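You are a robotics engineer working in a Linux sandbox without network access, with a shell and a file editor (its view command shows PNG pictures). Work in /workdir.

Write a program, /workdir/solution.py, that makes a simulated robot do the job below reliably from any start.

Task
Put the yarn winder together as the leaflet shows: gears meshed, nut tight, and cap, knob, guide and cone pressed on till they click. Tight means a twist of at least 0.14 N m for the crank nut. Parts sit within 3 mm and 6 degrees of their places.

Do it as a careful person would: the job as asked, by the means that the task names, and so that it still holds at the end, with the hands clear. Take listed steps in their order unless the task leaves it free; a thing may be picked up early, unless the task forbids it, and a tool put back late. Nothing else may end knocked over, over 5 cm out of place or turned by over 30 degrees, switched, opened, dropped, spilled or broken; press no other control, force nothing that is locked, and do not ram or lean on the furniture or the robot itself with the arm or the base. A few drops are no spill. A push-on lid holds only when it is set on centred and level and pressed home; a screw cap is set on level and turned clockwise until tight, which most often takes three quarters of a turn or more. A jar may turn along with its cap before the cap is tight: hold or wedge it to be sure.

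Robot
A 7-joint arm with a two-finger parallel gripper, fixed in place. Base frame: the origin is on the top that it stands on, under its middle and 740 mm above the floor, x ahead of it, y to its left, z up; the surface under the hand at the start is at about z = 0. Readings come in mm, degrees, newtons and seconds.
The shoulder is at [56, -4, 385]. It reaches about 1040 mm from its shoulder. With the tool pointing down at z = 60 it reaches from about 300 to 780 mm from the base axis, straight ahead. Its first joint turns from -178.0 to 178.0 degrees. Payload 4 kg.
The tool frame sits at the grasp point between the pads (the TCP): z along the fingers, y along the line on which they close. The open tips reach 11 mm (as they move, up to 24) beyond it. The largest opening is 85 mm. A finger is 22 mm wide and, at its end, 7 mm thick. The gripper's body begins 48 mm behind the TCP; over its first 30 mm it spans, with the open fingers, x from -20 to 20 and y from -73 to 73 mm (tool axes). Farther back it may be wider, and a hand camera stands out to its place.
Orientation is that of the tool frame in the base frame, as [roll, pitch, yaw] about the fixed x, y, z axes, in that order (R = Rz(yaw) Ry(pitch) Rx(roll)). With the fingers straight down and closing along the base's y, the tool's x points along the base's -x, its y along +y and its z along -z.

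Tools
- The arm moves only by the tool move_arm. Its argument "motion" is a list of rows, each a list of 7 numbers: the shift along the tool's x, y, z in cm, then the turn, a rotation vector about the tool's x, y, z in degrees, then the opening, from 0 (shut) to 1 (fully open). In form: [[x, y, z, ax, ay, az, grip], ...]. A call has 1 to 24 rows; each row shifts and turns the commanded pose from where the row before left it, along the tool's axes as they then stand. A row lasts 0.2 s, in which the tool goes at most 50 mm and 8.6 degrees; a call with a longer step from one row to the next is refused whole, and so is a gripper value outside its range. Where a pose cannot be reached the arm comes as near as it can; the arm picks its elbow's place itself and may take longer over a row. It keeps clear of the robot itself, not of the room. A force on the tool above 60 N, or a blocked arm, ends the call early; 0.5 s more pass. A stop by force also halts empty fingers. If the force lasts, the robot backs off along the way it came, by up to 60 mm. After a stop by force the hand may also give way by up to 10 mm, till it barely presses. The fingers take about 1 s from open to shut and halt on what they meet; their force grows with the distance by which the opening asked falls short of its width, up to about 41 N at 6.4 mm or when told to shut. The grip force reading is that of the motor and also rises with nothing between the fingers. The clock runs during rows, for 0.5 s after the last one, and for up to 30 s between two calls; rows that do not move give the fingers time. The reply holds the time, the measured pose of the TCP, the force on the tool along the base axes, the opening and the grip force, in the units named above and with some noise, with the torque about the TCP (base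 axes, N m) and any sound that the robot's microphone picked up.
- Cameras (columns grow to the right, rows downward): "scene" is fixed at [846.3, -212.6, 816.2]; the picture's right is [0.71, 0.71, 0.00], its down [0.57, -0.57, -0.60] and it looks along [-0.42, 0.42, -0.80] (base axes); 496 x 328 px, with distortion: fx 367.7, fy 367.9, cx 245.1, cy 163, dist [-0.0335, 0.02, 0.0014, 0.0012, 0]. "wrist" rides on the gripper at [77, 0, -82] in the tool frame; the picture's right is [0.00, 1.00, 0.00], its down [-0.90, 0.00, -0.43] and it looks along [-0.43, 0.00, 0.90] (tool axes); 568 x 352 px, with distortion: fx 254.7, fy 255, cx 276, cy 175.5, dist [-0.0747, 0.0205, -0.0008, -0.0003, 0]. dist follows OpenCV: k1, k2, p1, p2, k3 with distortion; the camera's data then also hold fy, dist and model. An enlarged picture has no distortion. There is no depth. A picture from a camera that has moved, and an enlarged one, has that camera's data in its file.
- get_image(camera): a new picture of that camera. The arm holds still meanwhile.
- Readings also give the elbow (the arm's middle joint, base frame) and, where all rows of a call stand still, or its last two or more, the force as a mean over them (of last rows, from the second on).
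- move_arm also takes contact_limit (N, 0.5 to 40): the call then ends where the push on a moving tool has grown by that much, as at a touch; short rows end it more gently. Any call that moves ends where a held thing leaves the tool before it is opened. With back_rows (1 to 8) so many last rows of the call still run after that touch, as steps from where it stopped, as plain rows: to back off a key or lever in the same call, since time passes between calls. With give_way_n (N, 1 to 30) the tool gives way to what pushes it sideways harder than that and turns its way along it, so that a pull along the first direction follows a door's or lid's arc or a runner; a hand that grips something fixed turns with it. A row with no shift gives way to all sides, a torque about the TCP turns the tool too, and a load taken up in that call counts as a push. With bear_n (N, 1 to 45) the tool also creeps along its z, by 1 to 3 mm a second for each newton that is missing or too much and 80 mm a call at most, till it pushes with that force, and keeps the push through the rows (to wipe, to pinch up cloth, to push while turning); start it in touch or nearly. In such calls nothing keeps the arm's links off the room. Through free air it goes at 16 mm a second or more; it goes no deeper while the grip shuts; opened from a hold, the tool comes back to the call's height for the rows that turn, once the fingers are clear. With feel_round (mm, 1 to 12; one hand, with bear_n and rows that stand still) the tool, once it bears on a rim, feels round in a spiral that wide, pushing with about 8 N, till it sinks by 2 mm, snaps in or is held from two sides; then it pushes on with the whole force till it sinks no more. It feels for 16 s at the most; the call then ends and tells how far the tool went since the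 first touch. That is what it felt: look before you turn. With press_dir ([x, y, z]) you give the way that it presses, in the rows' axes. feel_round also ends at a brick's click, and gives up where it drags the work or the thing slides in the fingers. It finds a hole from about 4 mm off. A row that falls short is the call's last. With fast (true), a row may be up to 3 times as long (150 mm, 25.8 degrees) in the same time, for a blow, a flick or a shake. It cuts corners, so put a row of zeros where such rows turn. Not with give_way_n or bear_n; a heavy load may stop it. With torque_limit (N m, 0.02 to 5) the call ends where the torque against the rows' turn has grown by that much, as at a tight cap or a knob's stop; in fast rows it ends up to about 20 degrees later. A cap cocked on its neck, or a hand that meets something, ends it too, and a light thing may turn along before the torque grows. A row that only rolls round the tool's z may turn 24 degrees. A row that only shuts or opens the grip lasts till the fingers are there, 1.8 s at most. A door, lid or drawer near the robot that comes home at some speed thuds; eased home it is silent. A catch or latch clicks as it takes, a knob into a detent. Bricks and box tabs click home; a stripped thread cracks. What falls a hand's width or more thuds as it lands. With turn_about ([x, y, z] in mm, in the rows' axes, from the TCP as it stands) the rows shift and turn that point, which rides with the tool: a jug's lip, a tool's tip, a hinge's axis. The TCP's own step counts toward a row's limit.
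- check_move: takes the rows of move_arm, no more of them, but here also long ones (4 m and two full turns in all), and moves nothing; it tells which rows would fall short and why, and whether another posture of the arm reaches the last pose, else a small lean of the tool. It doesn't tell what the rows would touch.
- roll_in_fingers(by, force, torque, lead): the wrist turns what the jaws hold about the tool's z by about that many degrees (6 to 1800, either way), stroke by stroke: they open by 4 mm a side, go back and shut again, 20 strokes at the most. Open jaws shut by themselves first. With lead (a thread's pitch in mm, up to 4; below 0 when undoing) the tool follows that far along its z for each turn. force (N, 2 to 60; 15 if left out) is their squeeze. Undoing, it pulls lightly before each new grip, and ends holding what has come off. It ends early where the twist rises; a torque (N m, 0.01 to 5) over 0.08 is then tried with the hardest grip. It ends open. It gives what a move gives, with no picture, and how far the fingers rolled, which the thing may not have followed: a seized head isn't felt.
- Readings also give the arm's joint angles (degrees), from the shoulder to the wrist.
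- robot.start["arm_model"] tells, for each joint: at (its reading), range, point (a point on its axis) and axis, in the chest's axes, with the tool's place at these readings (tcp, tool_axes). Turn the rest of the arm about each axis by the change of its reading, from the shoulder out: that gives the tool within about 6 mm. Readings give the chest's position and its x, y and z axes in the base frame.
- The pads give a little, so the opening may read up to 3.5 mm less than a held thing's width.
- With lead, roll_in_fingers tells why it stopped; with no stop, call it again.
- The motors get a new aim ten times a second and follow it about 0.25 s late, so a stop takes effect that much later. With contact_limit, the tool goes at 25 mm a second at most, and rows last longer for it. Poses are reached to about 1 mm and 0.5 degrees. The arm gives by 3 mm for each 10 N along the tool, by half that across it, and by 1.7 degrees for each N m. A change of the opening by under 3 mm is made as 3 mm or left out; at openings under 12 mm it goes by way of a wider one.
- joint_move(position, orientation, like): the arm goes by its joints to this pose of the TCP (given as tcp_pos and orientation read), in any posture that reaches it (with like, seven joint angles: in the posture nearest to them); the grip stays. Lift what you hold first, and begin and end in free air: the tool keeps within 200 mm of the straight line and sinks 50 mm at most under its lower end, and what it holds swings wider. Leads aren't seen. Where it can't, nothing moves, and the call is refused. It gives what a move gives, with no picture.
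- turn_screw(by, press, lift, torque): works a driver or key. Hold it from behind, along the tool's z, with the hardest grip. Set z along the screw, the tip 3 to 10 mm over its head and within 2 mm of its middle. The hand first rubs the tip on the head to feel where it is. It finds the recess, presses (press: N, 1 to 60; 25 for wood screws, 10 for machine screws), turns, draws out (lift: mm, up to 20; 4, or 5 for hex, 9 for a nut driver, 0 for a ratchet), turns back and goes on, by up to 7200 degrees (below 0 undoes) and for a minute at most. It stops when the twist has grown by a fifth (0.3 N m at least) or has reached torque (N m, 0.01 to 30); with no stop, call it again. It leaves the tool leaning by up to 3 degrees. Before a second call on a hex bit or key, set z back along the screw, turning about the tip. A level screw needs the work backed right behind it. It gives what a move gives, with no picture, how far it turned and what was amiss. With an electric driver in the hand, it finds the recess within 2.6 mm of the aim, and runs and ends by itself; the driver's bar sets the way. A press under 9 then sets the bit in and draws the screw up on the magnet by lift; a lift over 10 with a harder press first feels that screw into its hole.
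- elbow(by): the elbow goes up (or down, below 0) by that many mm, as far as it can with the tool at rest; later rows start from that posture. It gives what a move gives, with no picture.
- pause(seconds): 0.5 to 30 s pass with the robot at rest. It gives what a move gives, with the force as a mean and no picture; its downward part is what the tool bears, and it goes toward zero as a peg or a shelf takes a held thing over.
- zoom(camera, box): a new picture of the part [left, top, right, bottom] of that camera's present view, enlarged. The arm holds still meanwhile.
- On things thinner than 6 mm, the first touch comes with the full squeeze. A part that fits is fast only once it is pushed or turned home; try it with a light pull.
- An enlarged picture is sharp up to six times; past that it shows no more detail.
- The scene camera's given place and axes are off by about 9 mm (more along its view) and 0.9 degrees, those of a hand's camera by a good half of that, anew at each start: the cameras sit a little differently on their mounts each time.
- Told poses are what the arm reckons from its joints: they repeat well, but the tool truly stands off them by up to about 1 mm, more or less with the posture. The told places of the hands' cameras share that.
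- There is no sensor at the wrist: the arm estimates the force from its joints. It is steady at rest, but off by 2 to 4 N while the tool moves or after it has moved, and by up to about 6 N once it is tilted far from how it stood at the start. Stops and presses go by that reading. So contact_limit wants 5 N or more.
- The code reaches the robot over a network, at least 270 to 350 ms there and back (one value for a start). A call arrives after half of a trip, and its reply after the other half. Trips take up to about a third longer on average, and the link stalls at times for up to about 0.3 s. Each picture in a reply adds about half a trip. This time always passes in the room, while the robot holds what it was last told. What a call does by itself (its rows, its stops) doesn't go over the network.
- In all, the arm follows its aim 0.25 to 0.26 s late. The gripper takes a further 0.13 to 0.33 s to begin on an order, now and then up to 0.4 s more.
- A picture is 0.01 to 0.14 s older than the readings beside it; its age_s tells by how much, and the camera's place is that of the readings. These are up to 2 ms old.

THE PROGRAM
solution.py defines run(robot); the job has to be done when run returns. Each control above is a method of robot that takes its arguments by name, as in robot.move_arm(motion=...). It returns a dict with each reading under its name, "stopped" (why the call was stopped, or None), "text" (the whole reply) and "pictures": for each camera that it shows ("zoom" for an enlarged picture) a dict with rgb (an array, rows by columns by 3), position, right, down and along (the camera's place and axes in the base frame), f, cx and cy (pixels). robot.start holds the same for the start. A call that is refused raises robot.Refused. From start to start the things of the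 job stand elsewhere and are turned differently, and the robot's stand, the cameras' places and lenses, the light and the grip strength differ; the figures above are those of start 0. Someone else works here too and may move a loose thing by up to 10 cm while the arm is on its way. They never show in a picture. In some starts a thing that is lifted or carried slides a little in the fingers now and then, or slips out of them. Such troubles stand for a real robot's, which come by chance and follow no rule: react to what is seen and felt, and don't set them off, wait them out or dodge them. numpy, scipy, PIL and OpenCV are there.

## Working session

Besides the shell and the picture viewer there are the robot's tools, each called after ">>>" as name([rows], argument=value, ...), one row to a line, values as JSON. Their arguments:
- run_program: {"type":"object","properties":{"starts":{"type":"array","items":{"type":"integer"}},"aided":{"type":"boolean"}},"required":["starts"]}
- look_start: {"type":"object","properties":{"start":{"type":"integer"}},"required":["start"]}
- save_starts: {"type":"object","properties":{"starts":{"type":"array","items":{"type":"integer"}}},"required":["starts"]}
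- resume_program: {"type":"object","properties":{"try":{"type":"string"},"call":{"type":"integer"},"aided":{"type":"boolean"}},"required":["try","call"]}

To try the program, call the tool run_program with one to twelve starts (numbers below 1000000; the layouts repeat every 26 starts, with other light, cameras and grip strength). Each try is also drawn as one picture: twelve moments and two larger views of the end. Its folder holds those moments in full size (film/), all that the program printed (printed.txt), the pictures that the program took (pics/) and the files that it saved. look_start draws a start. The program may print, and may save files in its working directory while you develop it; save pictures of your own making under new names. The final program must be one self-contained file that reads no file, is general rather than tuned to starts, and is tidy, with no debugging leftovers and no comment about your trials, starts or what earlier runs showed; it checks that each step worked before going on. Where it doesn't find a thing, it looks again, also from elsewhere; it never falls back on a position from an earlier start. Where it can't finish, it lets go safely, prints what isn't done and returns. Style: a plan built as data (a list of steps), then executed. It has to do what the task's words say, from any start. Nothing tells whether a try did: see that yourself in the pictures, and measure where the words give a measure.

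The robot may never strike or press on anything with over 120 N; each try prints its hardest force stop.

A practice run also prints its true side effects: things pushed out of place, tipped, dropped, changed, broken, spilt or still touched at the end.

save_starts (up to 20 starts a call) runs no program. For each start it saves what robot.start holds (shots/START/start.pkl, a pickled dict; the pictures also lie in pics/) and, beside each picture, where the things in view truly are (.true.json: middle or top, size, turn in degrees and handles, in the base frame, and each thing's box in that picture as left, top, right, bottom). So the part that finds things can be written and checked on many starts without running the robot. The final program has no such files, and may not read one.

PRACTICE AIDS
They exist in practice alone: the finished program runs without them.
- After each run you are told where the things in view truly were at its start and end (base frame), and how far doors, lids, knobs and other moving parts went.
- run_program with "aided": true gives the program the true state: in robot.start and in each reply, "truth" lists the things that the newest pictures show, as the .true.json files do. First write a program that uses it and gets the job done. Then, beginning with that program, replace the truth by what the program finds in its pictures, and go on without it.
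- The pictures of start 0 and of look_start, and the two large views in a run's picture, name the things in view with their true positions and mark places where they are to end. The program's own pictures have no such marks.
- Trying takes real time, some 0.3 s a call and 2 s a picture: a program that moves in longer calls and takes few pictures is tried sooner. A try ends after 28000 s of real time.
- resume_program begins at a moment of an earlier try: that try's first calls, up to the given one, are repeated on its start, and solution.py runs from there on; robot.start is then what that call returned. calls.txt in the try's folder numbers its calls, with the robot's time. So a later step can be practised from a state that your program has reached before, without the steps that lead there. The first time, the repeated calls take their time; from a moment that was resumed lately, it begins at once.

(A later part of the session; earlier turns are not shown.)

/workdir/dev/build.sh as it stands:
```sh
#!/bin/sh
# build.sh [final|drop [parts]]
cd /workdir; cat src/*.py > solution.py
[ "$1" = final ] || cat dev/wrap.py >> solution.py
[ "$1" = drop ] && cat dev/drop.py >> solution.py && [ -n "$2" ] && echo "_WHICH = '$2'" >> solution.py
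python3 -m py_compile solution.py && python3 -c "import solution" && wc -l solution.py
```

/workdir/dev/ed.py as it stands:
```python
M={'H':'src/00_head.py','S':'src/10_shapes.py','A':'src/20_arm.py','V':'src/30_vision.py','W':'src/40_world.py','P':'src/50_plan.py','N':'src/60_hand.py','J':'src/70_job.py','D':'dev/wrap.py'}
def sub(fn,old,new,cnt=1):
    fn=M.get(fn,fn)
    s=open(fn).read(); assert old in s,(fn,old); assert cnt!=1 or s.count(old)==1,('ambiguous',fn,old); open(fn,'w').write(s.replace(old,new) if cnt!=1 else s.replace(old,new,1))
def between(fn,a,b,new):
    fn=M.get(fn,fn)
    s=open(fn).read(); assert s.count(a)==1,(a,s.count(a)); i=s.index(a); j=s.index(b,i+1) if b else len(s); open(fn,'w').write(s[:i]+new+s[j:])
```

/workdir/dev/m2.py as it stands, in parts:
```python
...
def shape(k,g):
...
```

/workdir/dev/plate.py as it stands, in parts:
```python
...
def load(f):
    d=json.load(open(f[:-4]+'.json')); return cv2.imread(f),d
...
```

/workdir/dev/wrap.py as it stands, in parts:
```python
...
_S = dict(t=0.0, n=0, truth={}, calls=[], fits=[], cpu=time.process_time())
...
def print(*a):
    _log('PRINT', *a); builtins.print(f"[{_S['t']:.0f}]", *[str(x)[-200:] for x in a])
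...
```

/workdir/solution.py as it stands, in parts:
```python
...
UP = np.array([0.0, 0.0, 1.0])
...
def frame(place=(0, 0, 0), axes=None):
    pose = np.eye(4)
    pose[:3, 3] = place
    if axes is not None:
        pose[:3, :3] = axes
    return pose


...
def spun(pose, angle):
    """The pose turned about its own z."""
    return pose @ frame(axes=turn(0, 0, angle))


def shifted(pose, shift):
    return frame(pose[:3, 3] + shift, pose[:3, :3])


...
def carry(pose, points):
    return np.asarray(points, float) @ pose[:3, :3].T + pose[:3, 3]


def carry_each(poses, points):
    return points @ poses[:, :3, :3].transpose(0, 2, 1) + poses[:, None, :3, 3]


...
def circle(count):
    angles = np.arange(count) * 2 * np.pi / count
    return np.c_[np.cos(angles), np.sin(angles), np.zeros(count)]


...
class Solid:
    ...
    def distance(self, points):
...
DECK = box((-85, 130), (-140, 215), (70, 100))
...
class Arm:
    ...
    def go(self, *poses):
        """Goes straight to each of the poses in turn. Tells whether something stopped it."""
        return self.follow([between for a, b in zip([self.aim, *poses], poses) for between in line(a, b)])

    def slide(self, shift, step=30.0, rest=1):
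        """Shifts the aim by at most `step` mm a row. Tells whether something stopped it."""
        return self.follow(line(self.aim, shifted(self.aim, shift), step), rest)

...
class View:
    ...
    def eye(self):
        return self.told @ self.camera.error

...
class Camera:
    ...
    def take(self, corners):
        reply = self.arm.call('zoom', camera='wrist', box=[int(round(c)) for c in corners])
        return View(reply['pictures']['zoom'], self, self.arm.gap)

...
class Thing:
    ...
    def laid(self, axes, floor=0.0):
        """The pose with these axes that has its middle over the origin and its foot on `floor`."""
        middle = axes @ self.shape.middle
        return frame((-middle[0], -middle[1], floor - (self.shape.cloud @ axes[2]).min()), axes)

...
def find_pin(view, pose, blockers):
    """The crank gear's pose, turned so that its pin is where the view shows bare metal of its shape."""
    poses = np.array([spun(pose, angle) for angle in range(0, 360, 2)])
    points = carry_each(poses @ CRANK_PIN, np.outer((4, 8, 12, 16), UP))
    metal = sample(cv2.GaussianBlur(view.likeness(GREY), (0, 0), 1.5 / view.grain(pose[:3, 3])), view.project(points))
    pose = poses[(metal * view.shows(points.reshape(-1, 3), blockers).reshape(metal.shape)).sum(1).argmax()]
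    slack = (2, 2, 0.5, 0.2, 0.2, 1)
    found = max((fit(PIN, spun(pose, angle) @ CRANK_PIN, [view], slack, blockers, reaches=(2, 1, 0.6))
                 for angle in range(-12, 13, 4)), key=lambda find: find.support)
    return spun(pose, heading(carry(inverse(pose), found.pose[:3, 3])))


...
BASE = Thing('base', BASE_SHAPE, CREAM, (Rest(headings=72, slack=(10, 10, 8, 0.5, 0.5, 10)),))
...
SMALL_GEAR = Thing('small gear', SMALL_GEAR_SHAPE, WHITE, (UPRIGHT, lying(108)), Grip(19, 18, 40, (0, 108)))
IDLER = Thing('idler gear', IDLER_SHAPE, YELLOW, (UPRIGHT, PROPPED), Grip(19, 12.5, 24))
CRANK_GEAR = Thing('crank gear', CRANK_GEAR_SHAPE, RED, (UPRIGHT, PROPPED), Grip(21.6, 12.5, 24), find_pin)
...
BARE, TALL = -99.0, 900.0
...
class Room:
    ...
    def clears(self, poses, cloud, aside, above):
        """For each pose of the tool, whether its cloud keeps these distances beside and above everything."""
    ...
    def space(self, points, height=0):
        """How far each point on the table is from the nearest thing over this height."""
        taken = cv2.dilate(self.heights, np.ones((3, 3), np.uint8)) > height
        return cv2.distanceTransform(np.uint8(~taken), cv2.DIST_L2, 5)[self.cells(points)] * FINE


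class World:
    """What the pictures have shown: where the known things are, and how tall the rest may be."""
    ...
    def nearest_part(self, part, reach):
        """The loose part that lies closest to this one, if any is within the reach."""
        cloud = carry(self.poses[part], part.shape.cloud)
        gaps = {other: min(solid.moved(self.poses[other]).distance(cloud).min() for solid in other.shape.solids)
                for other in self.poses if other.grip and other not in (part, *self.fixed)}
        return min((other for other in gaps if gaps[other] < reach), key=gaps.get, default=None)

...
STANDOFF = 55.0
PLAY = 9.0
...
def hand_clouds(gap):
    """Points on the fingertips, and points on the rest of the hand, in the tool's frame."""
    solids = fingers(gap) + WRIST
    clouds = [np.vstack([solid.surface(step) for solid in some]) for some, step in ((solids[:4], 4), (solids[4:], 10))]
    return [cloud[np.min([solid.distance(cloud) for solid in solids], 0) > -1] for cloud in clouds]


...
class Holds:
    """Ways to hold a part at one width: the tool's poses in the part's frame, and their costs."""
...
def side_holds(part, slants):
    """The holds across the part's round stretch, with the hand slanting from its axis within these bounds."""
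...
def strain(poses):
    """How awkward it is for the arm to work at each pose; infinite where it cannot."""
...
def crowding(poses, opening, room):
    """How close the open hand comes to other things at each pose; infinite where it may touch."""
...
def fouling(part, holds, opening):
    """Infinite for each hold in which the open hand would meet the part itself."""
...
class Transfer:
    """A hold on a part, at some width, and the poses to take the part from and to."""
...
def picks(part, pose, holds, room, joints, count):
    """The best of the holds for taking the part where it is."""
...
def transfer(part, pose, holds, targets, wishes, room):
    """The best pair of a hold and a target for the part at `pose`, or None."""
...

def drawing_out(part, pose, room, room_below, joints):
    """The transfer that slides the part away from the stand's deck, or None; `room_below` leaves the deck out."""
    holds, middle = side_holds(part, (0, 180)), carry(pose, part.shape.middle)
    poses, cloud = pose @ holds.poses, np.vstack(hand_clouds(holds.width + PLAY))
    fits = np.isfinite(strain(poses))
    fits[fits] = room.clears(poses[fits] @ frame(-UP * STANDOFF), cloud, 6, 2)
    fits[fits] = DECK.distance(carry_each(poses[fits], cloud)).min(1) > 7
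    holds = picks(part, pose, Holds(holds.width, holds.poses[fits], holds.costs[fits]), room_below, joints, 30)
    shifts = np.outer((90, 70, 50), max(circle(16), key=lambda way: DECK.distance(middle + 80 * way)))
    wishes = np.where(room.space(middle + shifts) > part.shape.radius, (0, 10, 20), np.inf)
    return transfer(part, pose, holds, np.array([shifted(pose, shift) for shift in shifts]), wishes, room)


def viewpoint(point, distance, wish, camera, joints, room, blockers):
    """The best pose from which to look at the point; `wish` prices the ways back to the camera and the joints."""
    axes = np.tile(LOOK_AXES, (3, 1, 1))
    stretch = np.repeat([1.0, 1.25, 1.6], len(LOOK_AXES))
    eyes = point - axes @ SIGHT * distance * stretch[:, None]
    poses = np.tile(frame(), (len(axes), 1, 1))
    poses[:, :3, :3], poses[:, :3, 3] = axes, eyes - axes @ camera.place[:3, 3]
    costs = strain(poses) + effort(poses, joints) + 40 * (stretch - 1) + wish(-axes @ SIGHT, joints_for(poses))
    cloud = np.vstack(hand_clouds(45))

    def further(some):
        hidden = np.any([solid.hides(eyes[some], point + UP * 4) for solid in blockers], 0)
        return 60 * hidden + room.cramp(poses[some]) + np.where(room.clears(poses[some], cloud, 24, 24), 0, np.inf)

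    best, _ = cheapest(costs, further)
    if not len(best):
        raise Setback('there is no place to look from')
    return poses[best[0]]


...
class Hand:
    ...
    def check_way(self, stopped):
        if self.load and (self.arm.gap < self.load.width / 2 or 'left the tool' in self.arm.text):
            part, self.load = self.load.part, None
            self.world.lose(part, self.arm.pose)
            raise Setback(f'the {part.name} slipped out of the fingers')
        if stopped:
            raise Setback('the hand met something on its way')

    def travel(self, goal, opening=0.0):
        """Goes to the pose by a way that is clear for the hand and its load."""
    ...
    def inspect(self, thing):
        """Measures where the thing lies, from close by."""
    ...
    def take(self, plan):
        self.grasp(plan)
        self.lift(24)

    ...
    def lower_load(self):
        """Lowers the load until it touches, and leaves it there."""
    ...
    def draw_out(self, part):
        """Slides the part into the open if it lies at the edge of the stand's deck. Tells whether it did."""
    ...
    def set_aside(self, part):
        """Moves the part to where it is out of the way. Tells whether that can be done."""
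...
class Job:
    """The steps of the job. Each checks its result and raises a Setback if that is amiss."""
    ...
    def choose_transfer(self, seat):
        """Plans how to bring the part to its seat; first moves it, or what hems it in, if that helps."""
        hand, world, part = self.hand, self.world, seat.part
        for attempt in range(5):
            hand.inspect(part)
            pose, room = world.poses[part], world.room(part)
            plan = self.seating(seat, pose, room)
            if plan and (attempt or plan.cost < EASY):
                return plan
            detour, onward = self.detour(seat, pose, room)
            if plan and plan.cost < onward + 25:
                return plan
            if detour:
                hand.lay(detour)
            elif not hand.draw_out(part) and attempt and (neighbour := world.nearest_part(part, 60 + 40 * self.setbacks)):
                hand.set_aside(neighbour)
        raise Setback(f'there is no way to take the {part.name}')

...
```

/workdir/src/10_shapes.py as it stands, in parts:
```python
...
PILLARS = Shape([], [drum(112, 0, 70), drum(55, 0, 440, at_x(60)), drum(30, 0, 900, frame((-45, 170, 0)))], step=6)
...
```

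```bash
cd /workdir && cat > dev/near2.py <<'E'
import sys,time; sys.path.insert(0,'/workdir')
from solution import *
np.set_printoptions(suppress=True, linewidth=200, precision=1)
class Cam: pass
w=World(Cam()); w.unknown[:]=BARE
room=w.room(); below=w.room(DECK)
part=IDLER
for xy in ((59,205),(59,190),(59,175)):
    pose=shifted(part.laid(np.eye(3)),np.array([*xy,0.]))
    H=side_holds(part,(0,180)); P=pose@H.poses; cloud=np.vstack(hand_clouds(H.width+PLAY))
    sl=np.degrees(np.arccos(-P[:,2,2])).round(); up=P[:,2,0]>0
    st=np.isfinite(strain(P)); so=room.clears(P@frame(-UP*STANDOFF),cloud,6,2); dd=DECK.distance(carry_each(P,cloud)).min(1)
    cr=np.isfinite(crowding(P,H.width+PLAY,below)); fo=np.isfinite(fouling(part,H.poses,H.width+PLAY))
    for s in sorted(set(sl)):
        for u in (0,1):
            m=(sl==s)&(up==u)
            if m.any() and 36<=s<=72:
                a=m&st&so
                print(xy,s,'cam up' if u else 'cam dn',m.sum(),'strain',(m&st).sum(),'crowd',(m&cr).sum(),'foul',(m&fo).sum(),'+standoff',a.sum(),'best deck',dd[a].max(initial=-99).round(1),'with all',dd[a&cr&fo].max(initial=-99).round(1))
E
python3 dev/near2.py
```

```text
(59, 205) 36.0 cam dn 48 strain 20 crowd 24 foul 48 +standoff 1 best deck 0.5 with all 0.5
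(59, 205) 36.0 cam up 48 strain 0 crowd 24 foul 48 +standoff 0 best deck -99.0 with all -99.0
(59, 205) 45.0 cam dn 48 strain 22 crowd 24 foul 48 +standoff 4 best deck 5.6 with all 5.6
(59, 205) 45.0 cam up 48 strain 2 crowd 24 foul 48 +standoff 0 best deck -99.0 with all -99.0
(59, 205) 54.0 cam dn 48 strain 24 crowd 0 foul 48 +standoff 6 best deck 10.9 with all -99.0
(59, 205) 54.0 cam up 48 strain 3 crowd 22 foul 48 +standoff 0 best deck -99.0 with all -99.0
(59, 205) 63.0 cam dn 72 strain 37 crowd 0 foul 72 +standoff 15 best deck 18.3 with all -99.0
(59, 205) 63.0 cam up 72 strain 4 crowd 33 foul 72 +standoff 0 best deck -99.0 with all -99.0
(59, 205) 72.0 cam dn 72 strain 42 crowd 0 foul 72 +standoff 0 best deck -99.0 with all -99.0
(59, 205) 72.0 cam up 72 strain 9 crowd 0 foul 72 +standoff 0 best deck -99.0 with all -99.0
(59, 190) 36.0 cam dn 48 strain 20 crowd 22 foul 48 +standoff 0 best deck -99.0 with all -99.0
(59, 190) 36.0 cam up 48 strain 0 crowd 22 foul 48 +standoff 0 best deck -99.0 with all -99.0
(59, 190) 45.0 cam dn 48 strain 22 crowd 20 foul 48 +standoff 0 best deck -99.0 with all -99.0
(59, 190) 45.0 cam up 48 strain 2 crowd 20 foul 48 +standoff 0 best deck -99.0 with all -99.0
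(59, 190) 54.0 cam dn 48 strain 24 crowd 0 foul 48 +standoff 0 best deck -99.0 with all -99.0
(59, 190) 54.0 cam up 48 strain 4 crowd 22 foul 48 +standoff 0 best deck -99.0 with all -99.0
(59, 190) 63.0 cam dn 72 strain 38 crowd 0 foul 72 +standoff 5 best deck 10.6 with all -99.0
(59, 190) 63.0 cam up 72 strain 5 crowd 33 foul 72 +standoff 0 best deck -99.0 with all -99.0
(59, 190) 72.0 cam dn 72 strain 41 crowd 0 foul 72 +standoff 0 best deck -99.0 with all -99.0
(59, 190) 72.0 cam up 72 strain 9 crowd 0 foul 72 +standoff 0 best deck -99.0 with all -99.0
(59, 175) 36.0 cam dn 48 strain 20 crowd 18 foul 48 +standoff 0 best deck -99.0 with all -99.0
(59, 175) 36.0 cam up 48 strain 2 crowd 18 foul 48 +standoff 0 best deck -99.0 with all -99.0
(59, 175) 45.0 cam dn 48 strain 22 crowd 18 foul 48 +standoff 0 best deck -99.0 with all -99.0
(59, 175) 45.0 cam up 48 strain 2 crowd 18 foul 48 +standoff 0 best deck -99.0 with all -99.0
(59, 175) 54.0 cam dn 48 strain 23 crowd 0 foul 48 +standoff 0 best deck -99.0 with all -99.0
(59, 175) 54.0 cam up 48 strain 3 crowd 18 foul 48 +standoff 0 best deck -99.0 with all -99.0
(59, 175) 63.0 cam dn 72 strain 35 crowd 0 foul 72 +standoff 0 best deck -99.0 with all -99.0
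(59, 175) 63.0 cam up 72 strain 5 crowd 27 foul 72 +standoff 0 best deck -99.0 with all -99.0
(59, 175) 72.0 cam dn 72 strain 39 crowd 0 foul 72 +standoff 0 best deck -99.0 with all -99.0
(59, 175) 72.0 cam up 72 strain 9 crowd 0 foul 72 +standoff 0 best deck -99.0 with all -99.0
```

```bash
cd /workdir && python3 - <<'E'
import sys; sys.path.insert(0,'dev')
from ed import *
between('P','def drawing_out(','def viewpoint(','''def drawing_out(part, pose, room, room_below, joints):
    """The transfer that slides the part away from the stand's deck, or None; `room_below` leaves the deck out."""
    holds, middle = side_holds(part, (0, 180)), carry(pose, part.shape.middle)
    poses, cloud = pose @ holds.poses, np.vstack(hand_clouds(holds.width + PLAY))
    fits = np.isfinite(strain(poses))
    fits[fits] = room.clears(poses[fits] @ frame(-UP * STANDOFF), cloud, 4, 2)
    gaps = DECK.distance(carry_each(poses[fits], cloud)).min(1)
    costs = holds.costs[fits] + np.where(gaps > 3, 5 * np.maximum(12 - gaps, 0), np.inf)
    holds = picks(part, pose, Holds(holds.width, holds.poses[fits], costs), room_below, joints, 30)
    shifts = np.outer((90, 70, 50), max(circle(16), key=lambda way: DECK.distance(middle + 80 * way)))
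    wishes = np.where(room.space(middle + shifts) > part.shape.radius, (0, 10, 20), np.inf)
    return transfer(part, pose, holds, np.array([shifted(pose, shift) for shift in shifts]), wishes, room)


''')
sub('J','''            elif not hand.draw_out(part) and attempt and (neighbour := world.nearest_part(part, 60 + 40 * self.setbacks)):
                hand.set_aside(neighbour)
''','''            elif not hand.draw_out(part):
                neighbour = world.nearest_part(part, 60 + 40 * self.setbacks)
                if attempt and neighbour:
                    hand.set_aside(neighbour)
''')
E
dev/build.sh final; awk 'length > 120' solution.py; python3 dev/near.py | cut -c1-150
cat > dev/under.py <<'E'


# ---- dev: slide a gear to the deck's edge, and forget that
_old_mount = Job.mount
_SHOVED = set()
def _mount(self, seat, fasten):
    part, hand, world, arm = seat.part, self.hand, self.world, self.arm
    if part in (IDLER, CRANK_GEAR, SMALL_GEAR) and not _SHOVED and DECK.distance(world.middle(part)) < 112:
        _SHOVED.add(part)
        hand.inspect(part)
        old = world.poses[part].copy(); room, below = world.room(part), world.room(part, DECK)
        rng = np.random.default_rng([int(self.camera.lens[0, 0] * 100)])
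        for k in range(4000):
            pose = shifted(old, np.r_[rng.uniform(-120, 120, 2), 0])
            q = np.abs(pose[:2, 3] - (22.5, 37.5)) - (107.5, 177.5); d = np.linalg.norm(np.maximum(q, 0)) + min(q.max(), 0)
            if not _DEPTH[0] < d < _DEPTH[1] or pose[0, 3] < 40 or pose[1, 3] > 170 and pose[0, 3] < 100 and world.poses[BASE][0, 3] > 440 or below.space(pose[None, :3, 3])[0] < part.shape.radius: continue
            out = drawing_out(part, pose, room, below, arm.joints)
            if not out: continue
            holds = picks(part, old, Holds(out.width, np.array([spun(out.hold, a) for a in range(0, 360, 15)]), np.zeros(24)), room, arm.joints, 1)
            if len(holds.poses): break
        else: raise RuntimeError('no shove')
        hand.take(Transfer(part, out.width, holds.poses[0], old, old, 0))
        hand.travel(shifted(out.target, UP * 24) @ out.hold); arm.go(shifted(out.target, UP * 8) @ out.hold)
        hand.check_way(arm.slide((pose - out.target)[:3, 3] - UP * 6, 8))
        hand.lower_load()
        print('SHOVED', part.name, old[:2, 3], pose[:2, 3], round(d))
        world.poses[part] = old; world.fallen.discard(part); _S['t_step'] = _S['t']
    _old_mount(self, seat, fasten)
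Job.mount = _mount
PLAN = [replace(s, action=_mount) if s.action is _old_mount else s for s in PLAN]
_DEPTH = (-14, 10)
_STOP = 'crank gear'
_STEP_LIMIT = 500
E
dev/build.sh; cat dev/under.py >> solution.py; python3 -c "import solution"
```

```text
2083 solution.py
idler gear (64, 281) deck 88 upright [29.] any [29.] draw (25, 0, array([0., 0.]), array([ 0., 90.]), array([ 89.,  49.,   0., 138.,   0.,  -7., -14.]
idler gear (59, 260) deck 73 upright [] any [39.6] draw (42, 18, array([-0.2, -0.3]), array([ 0., 90.]), array([ 82.,  51.,   0., 125., -18.,  21.,  -
idler gear (59, 245) deck 65 upright [] any [40.5] draw (42, 18, array([-0.1, -0.3]), array([ 0., 90.]), array([ 86.,  51.,   0., 126., -10.,  20.,  -
idler gear (59, 230) deck 60 upright [] any [61.6] draw (45, 18, array([-0. , -0.3]), array([ 0., 90.]), array([ 90.,  51.,   0., 128.,  -0.,  19.,  -
idler gear (59, 215) deck 58 upright [] any [] draw (59, 45, array([-0. , -0.7]), array([ 0., 90.]), array([ 90.,  65.,   0., 103.,  -0.,  57.,  -0.])
idler gear (59, 205) deck 58 upright [] any [] draw (90, 45, array([-0. , -0.7]), array([ 0., 90.]), array([ 90.,  65.,   0., 105.,  -0.,  55.,  -0.])
idler gear (59, 195) deck 58 upright [] any [] draw None 0.0
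idler gear (59, 185) deck 58 upright [] any [] draw None 0.0
idler gear (20, 205) deck 58 upright [] any [] draw (91, 45, array([-0. , -0.7]), array([ 0., 90.]), array([ 95.,  65.,   0., 105.,  -5.,  55.,  -1.])
idler gear (110, 200) deck 58 upright [] any [] draw None 0.1
crank gear (151, 233) deck 63 upright [] any [44.1] draw (43, 18, array([-0.2, -0.2]), array([63.6, 63.6]), array([ 62.,  51.,   0., 126., -15.,  21.,
crank gear (185, 223) deck 80 upright [37.3] any [37.2] draw (35, 0, array([0., 0.]), array([90.,  0.]), array([ 61.,  50.,   0., 142.,   0., -13., -4
crank gear (189, 195) deck 82 upright [] any [38.5] draw (44, 18, array([-0.2, -0.2]), array([90.,  0.]), array([ 53.,  51.,   0., 128.,  -8.,  19.,  
crank gear (146, -229) deck 107 upright [] any [37.6] draw (48, 18, array([-0.2,  0.2]), array([ -0., -90.]), array([-62.,  51.,   0., 127.,  16.,  20
crank gear (150, 180) deck 60 upright [] any [57.7] draw (50, 36, array([-0.6, -0.2]), array([90.,  0.]), array([ 40.,  59.,   0., 122., -26.,  35.,  
crank gear (135, 170) deck 57 upright [] any [] draw (55, 45, array([-0.7,  0. ]), array([90.,  0.]), array([ 29.,  64.,   0., 122., -33.,  40.,   4.]
crank gear (120, 170) deck 57 upright [] any [] draw (92, 45, array([-0.7,  0. ]), array([90.,  0.]), array([ 30.,  64.,   0., 124., -35.,  38.,   6.]
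crank gear (110, 180) deck 57 upright [] any [] draw None 0.1
crank gear (90, 205) deck 57 upright [] any [] draw None 0.1
crank gear (120, -150) deck 58 upright [] any [] draw (67, 45, array([-0.5,  0.5]), array([ -0., -90.]), array([-55.,  64.,   0., 116.,  10.,  46.,   
crank gear (100, -135) deck 57 upright [] any [] draw None 0.1
small gear (140, 200) deck 44 upright [] any [81.4] draw (40, 36, array([-0.6,  0. ]), array([90.,  0.]), array([ 36.,  58.,   0., 126., -40.,  33.,  
small gear (125, 200) deck 43 upright [] any [] draw (57, 45, array([-0.7,  0. ]), array([90.,  0.]), array([ 33.,  63.,   0., 119., -35.,  43.,   2.]
2189 solution.py
```

>>> run_program(starts=[260,286,312,265,291,317,274,300,280,306,272,298], aided=true)

```text
start 260: the program ran to its end; ended at 313 s after 171 calls; force stops 0; side effects: none; picture: runs/049_start260/film.png
truly, at the start (base frame, mm): small gear middle [486.0, 365.0, 27.0], turned -62.0 degrees; idler gear middle [64.0, 281.0, 12.0], turned 165.0 degrees; crank gear middle [397.0, 100.0, 13.0], turned 139.0 degrees; crank nut middle [421.0, 364.0, 8.0], turned 151.0 degrees; axle cap middle [726.0, 174.0, 8.0], turned 143.0 degrees; crank knob middle [547.0, 130.0, 9.0], turned -142.0 degrees; yarn guide middle [722.0, 291.0, 69.0], turned 2.0 degrees; winding cone middle [532.0, 351.0, 39.0], turned 17.0 degrees; leaflet middle [406.0, 510.0, 133.0], turned 2.0 degrees; flower painting middle [-85.0, 355.0, 60.0], turned 0.0 degrees; slotted block middle [-85.0, 355.0, 10.0], turned 0.0 degrees
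truly, at the end (base frame, mm): small gear middle [380.0, 245.0, 45.0], turned -167.0 degrees; idler gear middle [425.0, 245.0, 30.0], turned 97.0 degrees; crank gear middle [493.0, 245.0, 31.0], turned -37.0 degrees; crank nut middle [421.0, 364.0, 8.0], turned 151.0 degrees; axle cap middle [726.0, 174.0, 8.0], turned 143.0 degrees; crank knob middle [547.0, 130.0, 9.0], turned -142.0 degrees; yarn guide middle [722.0, 291.0, 69.0], turned 2.0 degrees; winding cone middle [532.0, 351.0, 39.0], turned 17.0 degrees; leaflet middle [406.0, 510.0, 133.0], turned 2.0 degrees; peg block middle [673.0, 289.0, 17.0], turned 2.0 degrees
[187] SHOVED idler gear [ 64.2 279.9] [125.7 211. ] -4
[208] mesh the idler gear: the idler gear is not where it was seen
END 313

start 286: the program ran to its end; ended at 452 s after 220 calls; force stops 0; side effects: none; picture: runs/049_start286/film.png
truly, at the start (base frame, mm): small gear middle [486.0, 365.0, 27.0], turned -62.0 degrees; idler gear middle [64.0, 281.0, 12.0], turned 165.0 degrees; crank gear middle [397.0, 100.0, 13.0], turned 139.0 degrees; crank nut middle [421.0, 364.0, 8.0], turned 151.0 degrees; axle cap middle [726.0, 174.0, 8.0], turned 143.0 degrees; crank knob middle [547.0, 130.0, 9.0], turned -142.0 degrees; yarn guide middle [722.0, 291.0, 69.0], turned 2.0 degrees; winding cone middle [532.0, 351.0, 39.0], turned 17.0 degrees; leaflet middle [406.0, 510.0, 133.0], turned 2.0 degrees; peg block middle [673.0, 289.0, 17.0], turned 2.0 degrees
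truly, at the end (base frame, mm): small gear middle [380.0, 245.0, 45.0], turned -53.0 degrees; idler gear middle [425.0, 245.0, 30.0], turned 127.0 degrees; crank gear middle [493.0, 245.0, 31.0], turned -61.0 degrees; crank nut middle [421.0, 364.0, 8.0], turned 151.0 degrees; axle cap middle [726.0, 174.0, 8.0], turned 143.0 degrees; crank knob middle [547.0, 130.0, 9.0], turned -142.0 degrees; yarn guide middle [722.0, 291.0, 69.0], turned 2.0 degrees; winding cone middle [635.0, -6.0, 39.0], turned -152.0 degrees; leaflet middle [406.0, 510.0, 133.0], turned 2.0 degrees; peg block middle [673.0, 289.0, 17.0], turned 2.0 degrees
[259] SHOVED idler gear [ 63.7 279.7] [125.2 210.8] -4
[362] mesh the crank gear: the fingers did not close on the crank gear
END 452

start 312: the program ran to its end; ended at 449 s after 256 calls; force stops 0; side effects: none; picture: runs/049_start312/film.png
truly, at the start (base frame, mm): small gear middle [486.0, 365.0, 27.0], turned -62.0 degrees; idler gear middle [64.0, 281.0, 12.0], turned 165.0 degrees; crank gear middle [397.0, 100.0, 13.0], turned 139.0 degrees; crank nut middle [421.0, 364.0, 8.0], turned 151.0 degrees; axle cap middle [726.0, 174.0, 8.0], turned 143.0 degrees; crank knob middle [547.0, 130.0, 9.0], turned -142.0 degrees; yarn guide middle [722.0, 291.0, 69.0], turned 2.0 degrees; winding cone middle [532.0, 351.0, 39.0], turned 17.0 degrees
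truly, at the end (base frame, mm): small gear middle [380.0, 245.0, 45.0], turned -152.0 degrees; idler gear middle [60.0, 185.0, 12.0], turned 166.0 degrees; crank gear middle [397.0, 100.0, 13.0], turned 139.0 degrees; crank nut middle [421.0, 364.0, 8.0], turned 151.0 degrees; axle cap middle [726.0, 174.0, 8.0], turned 143.0 degrees; crank knob middle [547.0, 130.0, 9.0], turned -142.0 degrees; yarn guide middle [722.0, 291.0, 69.0], turned 2.0 degrees; winding cone middle [532.0, 351.0, 39.0], turned 17.0 degrees; leaflet middle [406.0, 510.0, 133.0], turned 2.0 degrees; peg block middle [673.0, 289.0, 17.0], turned 2.0 degrees
[175] mesh the idler gear: the idler gear is not where it was seen
[239] mesh the idler gear: there is no way to take the idler gear
[288] mesh the idler gear: there is no way to take the idler gear
[334] mesh the idler gear: there is no way to take the idler gear
[387] mesh the idler gear: there is no way to take the idler gear
[442] mesh the idler gear: there is no way to take the idler gear
[442] Not done: mesh the idler gear, mesh the crank gear
END 449

start 265: the program ran to its end; ended at 283 s after 168 calls; force stops 0; side effects: none; picture: runs/049_start265/film.png
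truly, at the start (base frame, mm): small gear middle [457.0, 320.0, 27.0], turned -136.0 degrees; idler gear middle [249.0, 339.0, 12.0], turned 75.0 degrees; crank gear middle [151.0, 233.0, 13.0], turned 107.0 degrees; crank nut middle [765.0, 231.0, 8.0], turned -62.0 degrees; axle cap middle [481.0, 95.0, 8.0], turned 77.0 degrees; crank knob middle [458.0, 143.0, 9.0], turned 72.0 degrees; yarn guide middle [759.0, 348.0, 69.0], turned 2.0 degrees; winding cone middle [532.0, 98.0, 39.0], turned 15.0 degrees
truly, at the end (base frame, mm): small gear middle [430.0, 245.0, 45.0], turned -151.0 degrees; idler gear middle [475.0, 245.0, 30.0], turned 23.0 degrees; crank gear middle [543.0, 245.0, 31.0], turned -42.0 degrees; crank nut middle [765.0, 231.0, 8.0], turned -62.0 degrees; axle cap middle [481.0, 95.0, 8.0], turned 77.0 degrees; crank knob middle [458.0, 143.0, 9.0], turned 72.0 degrees; yarn guide middle [759.0, 348.0, 69.0], turned 2.0 degrees; winding cone middle [532.0, 98.0, 39.0], turned 15.0 degrees; leaflet middle [470.0, 524.0, 133.0], turned 0.0 degrees; peg block middle [709.0, 345.0, 17.0], turned 2.0 degrees
[196] SHOVED crank gear [151.3 233.9] [101.4 223.8] 9
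END 283

start 291: the program ran to its end; ended at 294 s after 166 calls; force stops 0; side effects: none; picture: runs/049_start291/film.png
truly, at the start (base frame, mm): small gear middle [457.0, 320.0, 27.0], turned -136.0 degrees; idler gear middle [249.0, 339.0, 12.0], turned 75.0 degrees; crank gear middle [151.0, 233.0, 13.0], turned 107.0 degrees; crank nut middle [765.0, 231.0, 8.0], turned -62.0 degrees; axle cap middle [481.0, 95.0, 8.0], turned 77.0 degrees; crank knob middle [458.0, 143.0, 9.0], turned 72.0 degrees; yarn guide middle [759.0, 348.0, 69.0], turned 2.0 degrees; winding cone middle [532.0, 98.0, 39.0], turned 15.0 degrees
truly, at the end (base frame, mm): small gear middle [430.0, 244.0, 45.0], turned -152.0 degrees; idler gear middle [475.0, 244.0, 30.0], turned 72.0 degrees; crank gear middle [543.0, 245.0, 31.0], turned -31.0 degrees; crank nut middle [765.0, 231.0, 8.0], turned -62.0 degrees; axle cap middle [481.0, 95.0, 8.0], turned 77.0 degrees; crank knob middle [458.0, 143.0, 9.0], turned 72.0 degrees; yarn guide middle [759.0, 348.0, 69.0], turned 2.0 degrees; winding cone middle [532.0, 98.0, 39.0], turned 15.0 degrees; leaflet middle [470.0, 524.0, 133.0], turned 0.0 degrees; peg block middle [709.0, 345.0, 17.0], turned 2.0 degrees
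[216] SHOVED crank gear [151.  232.4] [101.1 222.4] 7
END 293

start 317: the program ran to its end; ended at 337 s after 181 calls; force stops 0; side effects: none; picture: runs/049_start317/film.png
truly, at the start (base frame, mm): small gear middle [457.0, 320.0, 27.0], turned -136.0 degrees; idler gear middle [249.0, 339.0, 12.0], turned 75.0 degrees; crank gear middle [151.0, 233.0, 13.0], turned 107.0 degrees; crank nut middle [765.0, 231.0, 8.0], turned -62.0 degrees; axle cap middle [481.0, 95.0, 8.0], turned 77.0 degrees; crank knob middle [458.0, 143.0, 9.0], turned 72.0 degrees; yarn guide middle [759.0, 348.0, 69.0], turned 2.0 degrees; winding cone middle [532.0, 98.0, 39.0], turned 15.0 degrees; peg block middle [709.0, 345.0, 17.0], turned 2.0 degrees; leaflet middle [470.0, 524.0, 133.0], turned 0.0 degrees
truly, at the end (base frame, mm): small gear middle [430.0, 245.0, 45.0], turned -153.0 degrees; idler gear middle [475.0, 245.0, 30.0], turned 75.0 degrees; crank gear middle [543.0, 245.0, 31.0], turned -45.0 degrees; crank nut middle [765.0, 231.0, 8.0], turned -62.0 degrees; axle cap middle [481.0, 95.0, 8.0], turned 77.0 degrees; crank knob middle [458.0, 143.0, 9.0], turned 72.0 degrees; yarn guide middle [759.0, 348.0, 69.0], turned 2.0 degrees; winding cone middle [532.0, 98.0, 39.0], turned 15.0 degrees; leaflet middle [470.0, 524.0, 133.0], turned 0.0 degrees; peg block middle [709.0, 345.0, 17.0], turned 2.0 degrees
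[227] SHOVED crank gear [150.7 232.7] [100.8 222.6] 8
[284] mesh the crank gear: the crank gear slipped out of the fingers
END 337

start 274: the program ran to its end; ended at 341 s after 182 calls; force stops 0; side effects: none; picture: runs/049_start274/film.png
truly, at the start (base frame, mm): small gear middle [182.0, 364.0, 27.0], turned 27.0 degrees; idler gear middle [457.0, 174.0, 12.0], turned -73.0 degrees; crank gear middle [185.0, 223.0, 13.0], turned -151.0 degrees; crank nut middle [716.0, 142.0, 8.0], turned 123.0 degrees; axle cap middle [284.0, 171.0, 8.0], turned 102.0 degrees; crank knob middle [546.0, 197.0, 9.0], turned 25.0 degrees; yarn guide middle [788.0, 319.0, 69.0], turned 6.0 degrees; winding cone middle [548.0, 318.0, 28.0], turned -179.0 degrees; leaflet middle [345.0, 552.0, 133.0], turned 1.0 degrees
truly, at the end (base frame, mm): small gear middle [380.0, 295.0, 45.0], turned 28.0 degrees; idler gear middle [426.0, 295.0, 30.0], turned -43.0 degrees; crank gear middle [493.0, 295.0, 31.0], turned -45.0 degrees; crank nut middle [716.0, 142.0, 8.0], turned 123.0 degrees; axle cap middle [284.0, 171.0, 8.0], turned 102.0 degrees; crank knob middle [546.0, 197.0, 9.0], turned 25.0 degrees; yarn guide middle [788.0, 319.0, 69.0], turned 6.0 degrees; winding cone middle [582.0, 45.0, 28.0], turned 152.0 degrees; leaflet middle [345.0, 552.0, 133.0], turned 1.0 degrees; peg block middle [739.0, 313.0, 17.0], turned 6.0 degrees
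[248] SHOVED crank gear [184.7 223.3] [134.8 213.2] 5
END 340

start 300: the program ran to its end; ended at 352 s after 182 calls; force stops 0; side effects: none; picture: runs/049_start300/film.png
truly, at the start (base frame, mm): small gear middle [182.0, 364.0, 27.0], turned 27.0 degrees; idler gear middle [457.0, 174.0, 12.0], turned -73.0 degrees; crank gear middle [185.0, 223.0, 13.0], turned -151.0 degrees; crank nut middle [716.0, 142.0, 8.0], turned 123.0 degrees; axle cap middle [284.0, 171.0, 8.0], turned 102.0 degrees; crank knob middle [546.0, 197.0, 9.0], turned 25.0 degrees; yarn guide middle [788.0, 319.0, 69.0], turned 6.0 degrees; winding cone middle [548.0, 318.0, 28.0], turned -179.0 degrees; leaflet middle [345.0, 552.0, 133.0], turned 1.0 degrees; ledge peg middle [-31.0, 285.0, 25.0], turned 0.0 degrees; flower painting middle [-85.0, 405.0, 60.0], turned 0.0 degrees
truly, at the end (base frame, mm): small gear middle [380.0, 295.0, 45.0], turned -19.0 degrees; idler gear middle [425.0, 295.0, 30.0], turned -59.0 degrees; crank gear middle [493.0, 295.0, 31.0], turned -45.0 degrees; crank nut middle [716.0, 142.0, 8.0], turned 123.0 degrees; axle cap middle [284.0, 171.0, 8.0], turned 102.0 degrees; crank knob middle [546.0, 197.0, 9.0], turned 25.0 degrees; yarn guide middle [788.0, 319.0, 69.0], turned 6.0 degrees; winding cone middle [586.0, 43.0, 28.0], turned -28.0 degrees; leaflet middle [345.0, 552.0, 133.0], turned 1.0 degrees
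[260] SHOVED crank gear [184.3 222.9] [134.4 212.8] 4
END 352

start 280: the program ran to its end; ended at 369 s after 200 calls; force stops 0; side effects: none; picture: runs/049_start280/film.png
truly, at the start (base frame, mm): small gear middle [333.0, 225.0, 27.0], turned -32.0 degrees; idler gear middle [395.0, 358.0, 12.0], turned -113.0 degrees; crank gear middle [189.0, 195.0, 13.0], turned 43.0 degrees; crank nut middle [868.0, 66.0, 8.0], turned -40.0 degrees; axle cap middle [727.0, 26.0, 8.0], turned -171.0 degrees; crank knob middle [436.0, 121.0, 9.0], turned -167.0 degrees; yarn guide middle [847.0, 261.0, 69.0], turned -1.0 degrees; winding cone middle [582.0, 343.0, 38.0], turned 165.0 degrees; leaflet middle [520.0, 523.0, 133.0], turned 0.0 degrees; flower painting middle [15.0, 355.0, 60.0], turned 0.0 degrees
truly, at the end (base frame, mm): small gear middle [480.0, 245.0, 45.0], turned -18.0 degrees; idler gear middle [525.0, 245.0, 30.0], turned -158.0 degrees; crank gear middle [593.0, 245.0, 31.0], turned -45.0 degrees; crank nut middle [868.0, 66.0, 8.0], turned -40.0 degrees; axle cap middle [727.0, 26.0, 8.0], turned -171.0 degrees; crank knob middle [436.0, 121.0, 9.0], turned -167.0 degrees; yarn guide middle [847.0, 261.0, 69.0], turned -1.0 degrees; winding cone middle [584.0, 42.0, 38.0], turned -162.0 degrees; peg block middle [798.0, 262.0, 17.0], turned -1.0 degrees; leaflet middle [520.0, 523.0, 133.0], turned 0.0 degrees
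[263] SHOVED crank gear [189.1 194.9] [139.2 184.9] 9
END 369

start 306: the program ran to its end; ended at 427 s after 230 calls; force stops 0; side effects: none; picture: runs/049_start306/film.png
truly, at the start (base frame, mm): small gear middle [332.0, 225.0, 27.0], turned -32.0 degrees; idler gear middle [395.0, 358.0, 12.0], turned -113.0 degrees; crank gear middle [189.0, 195.0, 13.0], turned 43.0 degrees; crank nut middle [868.0, 66.0, 8.0], turned -40.0 degrees; axle cap middle [727.0, 26.0, 8.0], turned -171.0 degrees; crank knob middle [436.0, 121.0, 9.0], turned -167.0 degrees; yarn guide middle [847.0, 261.0, 69.0], turned -1.0 degrees; winding cone middle [581.0, 344.0, 38.0], turned 165.0 degrees
truly, at the end (base frame, mm): small gear middle [480.0, 245.0, 45.0], turned -17.0 degrees; idler gear middle [525.0, 245.0, 30.0], turned -158.0 degrees; crank gear middle [593.0, 245.0, 31.0], turned -46.0 degrees; crank nut middle [868.0, 66.0, 8.0], turned -40.0 degrees; axle cap middle [727.0, 26.0, 8.0], turned -171.0 degrees; crank knob middle [436.0, 121.0, 9.0], turned -167.0 degrees; yarn guide middle [847.0, 261.0, 69.0], turned -1.0 degrees; winding cone middle [585.0, 42.0, 38.0], turned -160.0 degrees; leaflet middle [520.0, 524.0, 133.0], turned 0.0 degrees; peg block middle [797.0, 262.0, 17.0], turned -1.0 degrees
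[69] calibrate the camera: the base could not be measured from all sides
[319] SHOVED crank gear [189.1 195.9] [139.3 185.8] 9
END 427

start 272: the program ran to its end; ended at 372 s after 171 calls; force stops 0; side effects: none; picture: runs/049_start272/film.png
truly, at the start (base frame, mm): small gear middle [200.0, 221.0, 27.0], turned 152.0 degrees; idler gear middle [295.0, 400.0, 12.0], turned -98.0 degrees; crank gear middle [505.0, 123.0, 13.0], turned 86.0 degrees; crank nut middle [581.0, 341.0, 8.0], turned -68.0 degrees; axle cap middle [757.0, 117.0, 8.0], turned 133.0 degrees; crank knob middle [823.0, 165.0, 9.0], turned -131.0 degrees; yarn guide middle [851.0, 306.0, 69.0], turned -2.0 degrees; winding cone middle [689.0, 107.0, 39.0], turned -178.0 degrees; leaflet middle [568.0, 491.0, 133.0], turned -3.0 degrees; ledge peg middle [119.0, 235.0, 25.0], turned 0.0 degrees
truly, at the end (base frame, mm): small gear middle [530.0, 245.0, 45.0], turned -153.0 degrees; idler gear middle [575.0, 245.0, 30.0], turned -87.0 degrees; crank gear middle [643.0, 245.0, 31.0], turned -60.0 degrees; crank nut middle [581.0, 341.0, 8.0], turned -68.0 degrees; axle cap middle [757.0, 117.0, 8.0], turned 133.0 degrees; crank knob middle [823.0, 165.0, 9.0], turned -131.0 degrees; yarn guide middle [851.0, 306.0, 69.0], turned -2.0 degrees; winding cone middle [689.0, 107.0, 39.0], turned -178.0 degrees; leaflet middle [568.0, 491.0, 133.0], turned -3.0 degrees; peg block middle [801.0, 308.0, 17.0], turned -2.0 degrees
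[140] SHOVED small gear [200.4 220.6] [122.  187.7] -8
END 372

start 298: the program ran to its end; ended at 344 s after 167 calls; force stops 0; side effects: none; picture: runs/049_start298/film.png
truly, at the start (base frame, mm): small gear middle [200.0, 221.0, 27.0], turned 152.0 degrees; idler gear middle [295.0, 400.0, 12.0], turned -98.0 degrees; crank gear middle [505.0, 123.0, 13.0], turned 86.0 degrees; crank nut middle [581.0, 341.0, 8.0], turned -68.0 degrees; axle cap middle [757.0, 117.0, 8.0], turned 133.0 degrees; crank knob middle [823.0, 165.0, 9.0], turned -131.0 degrees; yarn guide middle [851.0, 306.0, 69.0], turned -2.0 degrees; winding cone middle [689.0, 107.0, 39.0], turned -178.0 degrees; leaflet middle [568.0, 491.0, 133.0], turned -3.0 degrees; flower painting middle [65.0, 355.0, 60.0], turned 0.0 degrees; ledge peg middle [119.0, 235.0, 25.0], turned 0.0 degrees; slotted block middle [65.0, 355.0, 10.0], turned 0.0 degrees; peg stand middle [95.0, 235.0, 13.0], turned 0.0 degrees; ledge peg middle [71.0, 235.0, 25.0], turned 0.0 degrees; brass nut middle [125.0, 150.0, 8.0], turned 180.0 degrees
truly, at the end (base frame, mm): small gear middle [530.0, 245.0, 45.0], turned -101.0 degrees; idler gear middle [575.0, 245.0, 30.0], turned -106.0 degrees; crank gear middle [643.0, 245.0, 31.0], turned -45.0 degrees; crank nut middle [581.0, 341.0, 8.0], turned -68.0 degrees; axle cap middle [757.0, 117.0, 8.0], turned 133.0 degrees; crank knob middle [823.0, 165.0, 9.0], turned -131.0 degrees; yarn guide middle [851.0, 306.0, 69.0], turned -2.0 degrees; winding cone middle [689.0, 107.0, 39.0], turned -178.0 degrees; leaflet middle [568.0, 491.0, 133.0], turned -3.0 degrees; peg block middle [801.0, 308.0, 17.0], turned -2.0 degrees
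[141] SHOVED small gear [199.7 221.2] [121.3 188.4] -9
END 344
```

```bash
cd /workdir
python3 - <<'E'
import pickle
D=pickle.load(open('runs/049_start312/log.pkl','rb'))
m=D['start']['arm_model']; print({k:(v if k!='joints' else [j['range'] for j in v]) for k,v in m.items()} if isinstance(m,dict) else m)
E
grep -n "idler" runs/049_start312/log.txt | sed -n '4,22p' | cut -c1-170; sed -n '/SHOVED/,/===== mesh the idler/p' runs/049_start272/log.txt | grep -v "^\[.*\]     joint" | cut -c1-190 | head -34
```

```text
{'at': [22.37, 35.43, 49.67, 95.22, -29.76, 63.35, -144.26], 'range': [[-175.0, 175.0], [-126.0, 126.0], [-175.0, 175.0], [2.0, 145.0], [-175.0, 175.0], [-117.0, 117.0], [-175.0, 175.0]], 'point': [[60.0, 0.0, -128.3], [62.0, -5.0, 0.0], [177.3, 35.5, 171.5], [292.1, 87.3, 340.1], [445.5, -16.3, 243.9], [522.5, -71.5, 196.5], [522.9, -71.1, 29.0]], 'axis': [[0.0, 0.0, 1.0], [-0.3805, 0.9248, 0.0], [-0.5361, -0.2206, -0.8148], [0.3282, 0.8348, -0.442], [-0.7257, 0.5224, 0.4478], [0.5851, 0.811, 0.0021], [-0.0019, -0.0012, 1.0]], 'slides': [False, False, False, False, False, False, False], 'tcp': [523.2, -71.0, -113.0], 'tool_axes': [[-1.0, 0.0012, -0.0019], [0.0012, 1.0, 0.0012], [0.0019, 0.0012, -1.0]]}
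88:[ 157.7 #82] ===== mesh the idler gear cpu 31
89:[ 157.7 #82] inspect idler gear
90:[ 157.7 #82] look for idler gear [ 63.4 281.3  12. ] 230.0
94:[ 167.2 #86] recognise idler gear [ 63.4 281.3  12. ] s=0.61 sup=61 at [ 64.2 281.2  12. ] tilt 0.5 err [0.2 0.2 0. ] ttilt 0
95:[ 167.2 #87] TAKE idler gear cost 0 width 19 tilts 36 36 to [ 64.3 281.1   0. ] hold [ 8.3  4.8 38.6]
98:[ 174.9 #90] measure idler gear s=0.05 sup=-24 at [ 64.1 281.4  12. ] tilt 0.5 err [ 4.1 96.4  0. ] ttilt 0 moved [-0.15, 0.28, 0.0] [-0.1  0.  -0. ]
99:[ 174.9 #90] PRINT mesh the idler gear: the idler gear is not where it was seen
100:[ 174.9 #90] inspect idler gear
101:[ 174.9 #90] look for idler gear [ 64.2 281.2  12. ] 230.0
105:[ 186.7 #94] recognise idler gear [ 64.2 281.2  12. ] s=0.05 sup=-26 at [ 57.4 276.7  12. ] tilt 0.5 err [-2.6 91.7  0. ] ttilt 0
106:[ 186.7 #96] recognise idler gear [-139.4  403.2    5. ] none
107:[ 186.7 #96] look for idler gear [ 64.2 281.2  12. ] 340
111:[ 199.8 #101] recognise idler gear [ 59.7 189.4   5. ] s=0.52 sup=47 at [ 59.7 185.8  12. ] tilt 0.1 err [-0.3  0.8  0. ] ttilt 0
112:[ 199.8 #101] look for idler gear [ 59.7 185.8  12. ] 230.0
121:[ 209.5 #107] recognise idler gear [ 59.7 185.8  12. ] s=0.62 sup=62 at [ 59.1 185.6  12. ] tilt 0.6 err [-0.9  0.6 -0. ] ttilt 0
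122:[ 209.5 #108] inspect idler gear
123:[ 209.5 #108] look for idler gear [ 59.1 185.6  12. ] 230.0
127:[ 217.7 #112] recognise idler gear [ 59.1 185.6  12. ] s=0.63 sup=59 at [ 58.6 185.3  11.9] tilt 0.9 err [-1.4  0.3 -0.1] ttilt 0
128:[ 217.7 #113] inspect idler gear
[ 140.4 #72] PRINT SHOVED small gear [200.4 220.6] [122.  187.7] -8
[ 140.4 #72] inspect small gear
[ 140.4 #72] look for small gear [200.3 220.5  27.2] 230.0
[ 142.1 #73]     move_ 3  [178.  174.5 133.8] tilt 54 F [ 0.9 -1.8  1.9] g 27.7  
[ 147.9 #75]     move_ 2  [227.6 236.9 164.9] tilt 15 F [-0.5 -0.4  0.3] g 0.0  
[ 147.9 #76] recognise small gear [200.3 220.5  27.2] s=0.05 sup=-26 at [202.2 212.8  27.2] tilt 0.1 err [80.2 24.8  0.2] ttilt 0
[ 147.9 #78] recognise small gear [123.5 182.6   5. ] s=0.50 sup=34 at [121.7 187.5  27.1] tilt 0.1 err [-0.3 -0.5  0.1] ttilt 0
[ 147.9 #78] look for small gear [121.7 187.5  27.1] 230.0
[ 156.5 #80]     move_ 2  [197.1 229.9 138. ] tilt 45 F [-1.  -2.3  0.9] g 0.0  
[ 156.5 #81] recognise small gear [121.7 187.5  27.1] s=0.50 sup=42 at [120.8 187.2  27.2] tilt 0.2 err [-1.2 -0.8  0.2] ttilt 0
[ 164.3 #84]     move_ 2  [184.9 187.6  77.6] tilt 54 F [-1.  -1.6  1.8] g 28.0  
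[ 164.3 #85] measure small gear s=0.50 sup=41 at [120.9 187.5  27.5] tilt 0.2 err [-1.1 -0.5  0.5] ttilt 0 moved [0.14, 0.37, 0.31] [-0.  -0.4 -0. ]
[ 166.2 #86]     move_ 2  [172.8 187.5  69.5] tilt 54 F [ 1.2 -4.1  0.8] g 28.0  
[ 168.7 #87]     move_ 8 {'contact_limit': 9} [140.  187.3  45.9] tilt 54 F [ 0.9 -2.6  0.9] g 28.0  
[ 170.3 #88]     move_ 1  [140.4 187.6  45.7] tilt 54 F [ 0.9 -2.5  1.1] g 18.8  
[ 173.8 #89]     move_ 13  [230.3 187.5  53.6] tilt 54 F [-1.2 -4.4  2.3] g 18.8  
[ 175.9 #90]     move_ 7 {'contact_limit': 6} [229.7 187.1  45.5] tilt 54 F [ 0.  -3.1  1.4] g 18.8  ['stopped in row 6: the force on the tool changed by as much as was asked; the commanded 
[ 175.9 #90] let go at [210.3 187.    0.3] in base [-365.   -57.3    0.3]
[ 177.4 #91]     move_ 3  [230.4 188.   45.8] tilt 54 F [ 0.  -3.6  1.4] g 18.8  
[ 178.9 #92]     move_ 1  [230.4 187.9  45.7] tilt 54 F [-0.1 -3.4  1. ] g 27.7  
[ 181.2 #93]     move_ 7  [274.9 187.4  77.9] tilt 54 F [-0.2 -3.7 -0.1] g 27.7  
[ 181.2 #93] inspect small gear
[ 181.2 #93] look for small gear [210.9 187.9  27.6] 230.0
[ 190.8 #95]     move_ 2  [253.2 183.6 162. ] tilt 15 F [-0.2 -2.4 -0.8] g 0.0  
[ 190.8 #96] recognise small gear [210.9 187.9  27.6] s=0.53 sup=49 at [211.  187.3  27.7] tilt 0.1 err [-0.  -0.7  0.7] ttilt 0
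[ 190.8 #97] TAKE small gear cost 23 width 19 tilts 18 18 to [529.9 244.4  18. ] hold [ 3.4 -0.9 44.4]
[ 213.5 #101]     move_ 2  [230.5 182.5  97.2] tilt 18 F [-1.  -1.2  0.2] g 28.0  
[ 213.5 #102] measure small gear s=0.53 sup=50 at [210.7 187.7  27.7] tilt 0.1 err [-0.3 -0.3  0.7] ttilt 0 moved [-0.29, 0.41, 0.05] [ 0.  0. -0.]
[ 215.3 #103]     move_ 2  [225.8 183.7  83.2] tilt 18 F [-0.7 -0.9  1.9] g 28.0  
[ 218.0 #104]     move_ 9 {'contact_limit': 9} [213.6 186.6  45.4] tilt 18 F [ 1.4 -1.8  0.2] g 28.0  
[ 219.7 #105]     move_ 1  [214.1 186.8  45.7] tilt 18 F [ 0.7 -1.6 -0.2] g 18.5  
[ 221.2 #106]     move_ 3  [213.8 186.3  69.6] tilt 18 F [-0.1 -0.7  0.6] g 18.5  
[ 222.5 #107]     move_ 2  [213.9 186.4  94.8] tilt 18 F [ 1.  -1.   0.2] g 18.5  
[ 241.8 #111]     move_ 2  [531.1 248.  110.3] tilt 18 F [-2.2 -2.2 -1.8] g 18.5  
```

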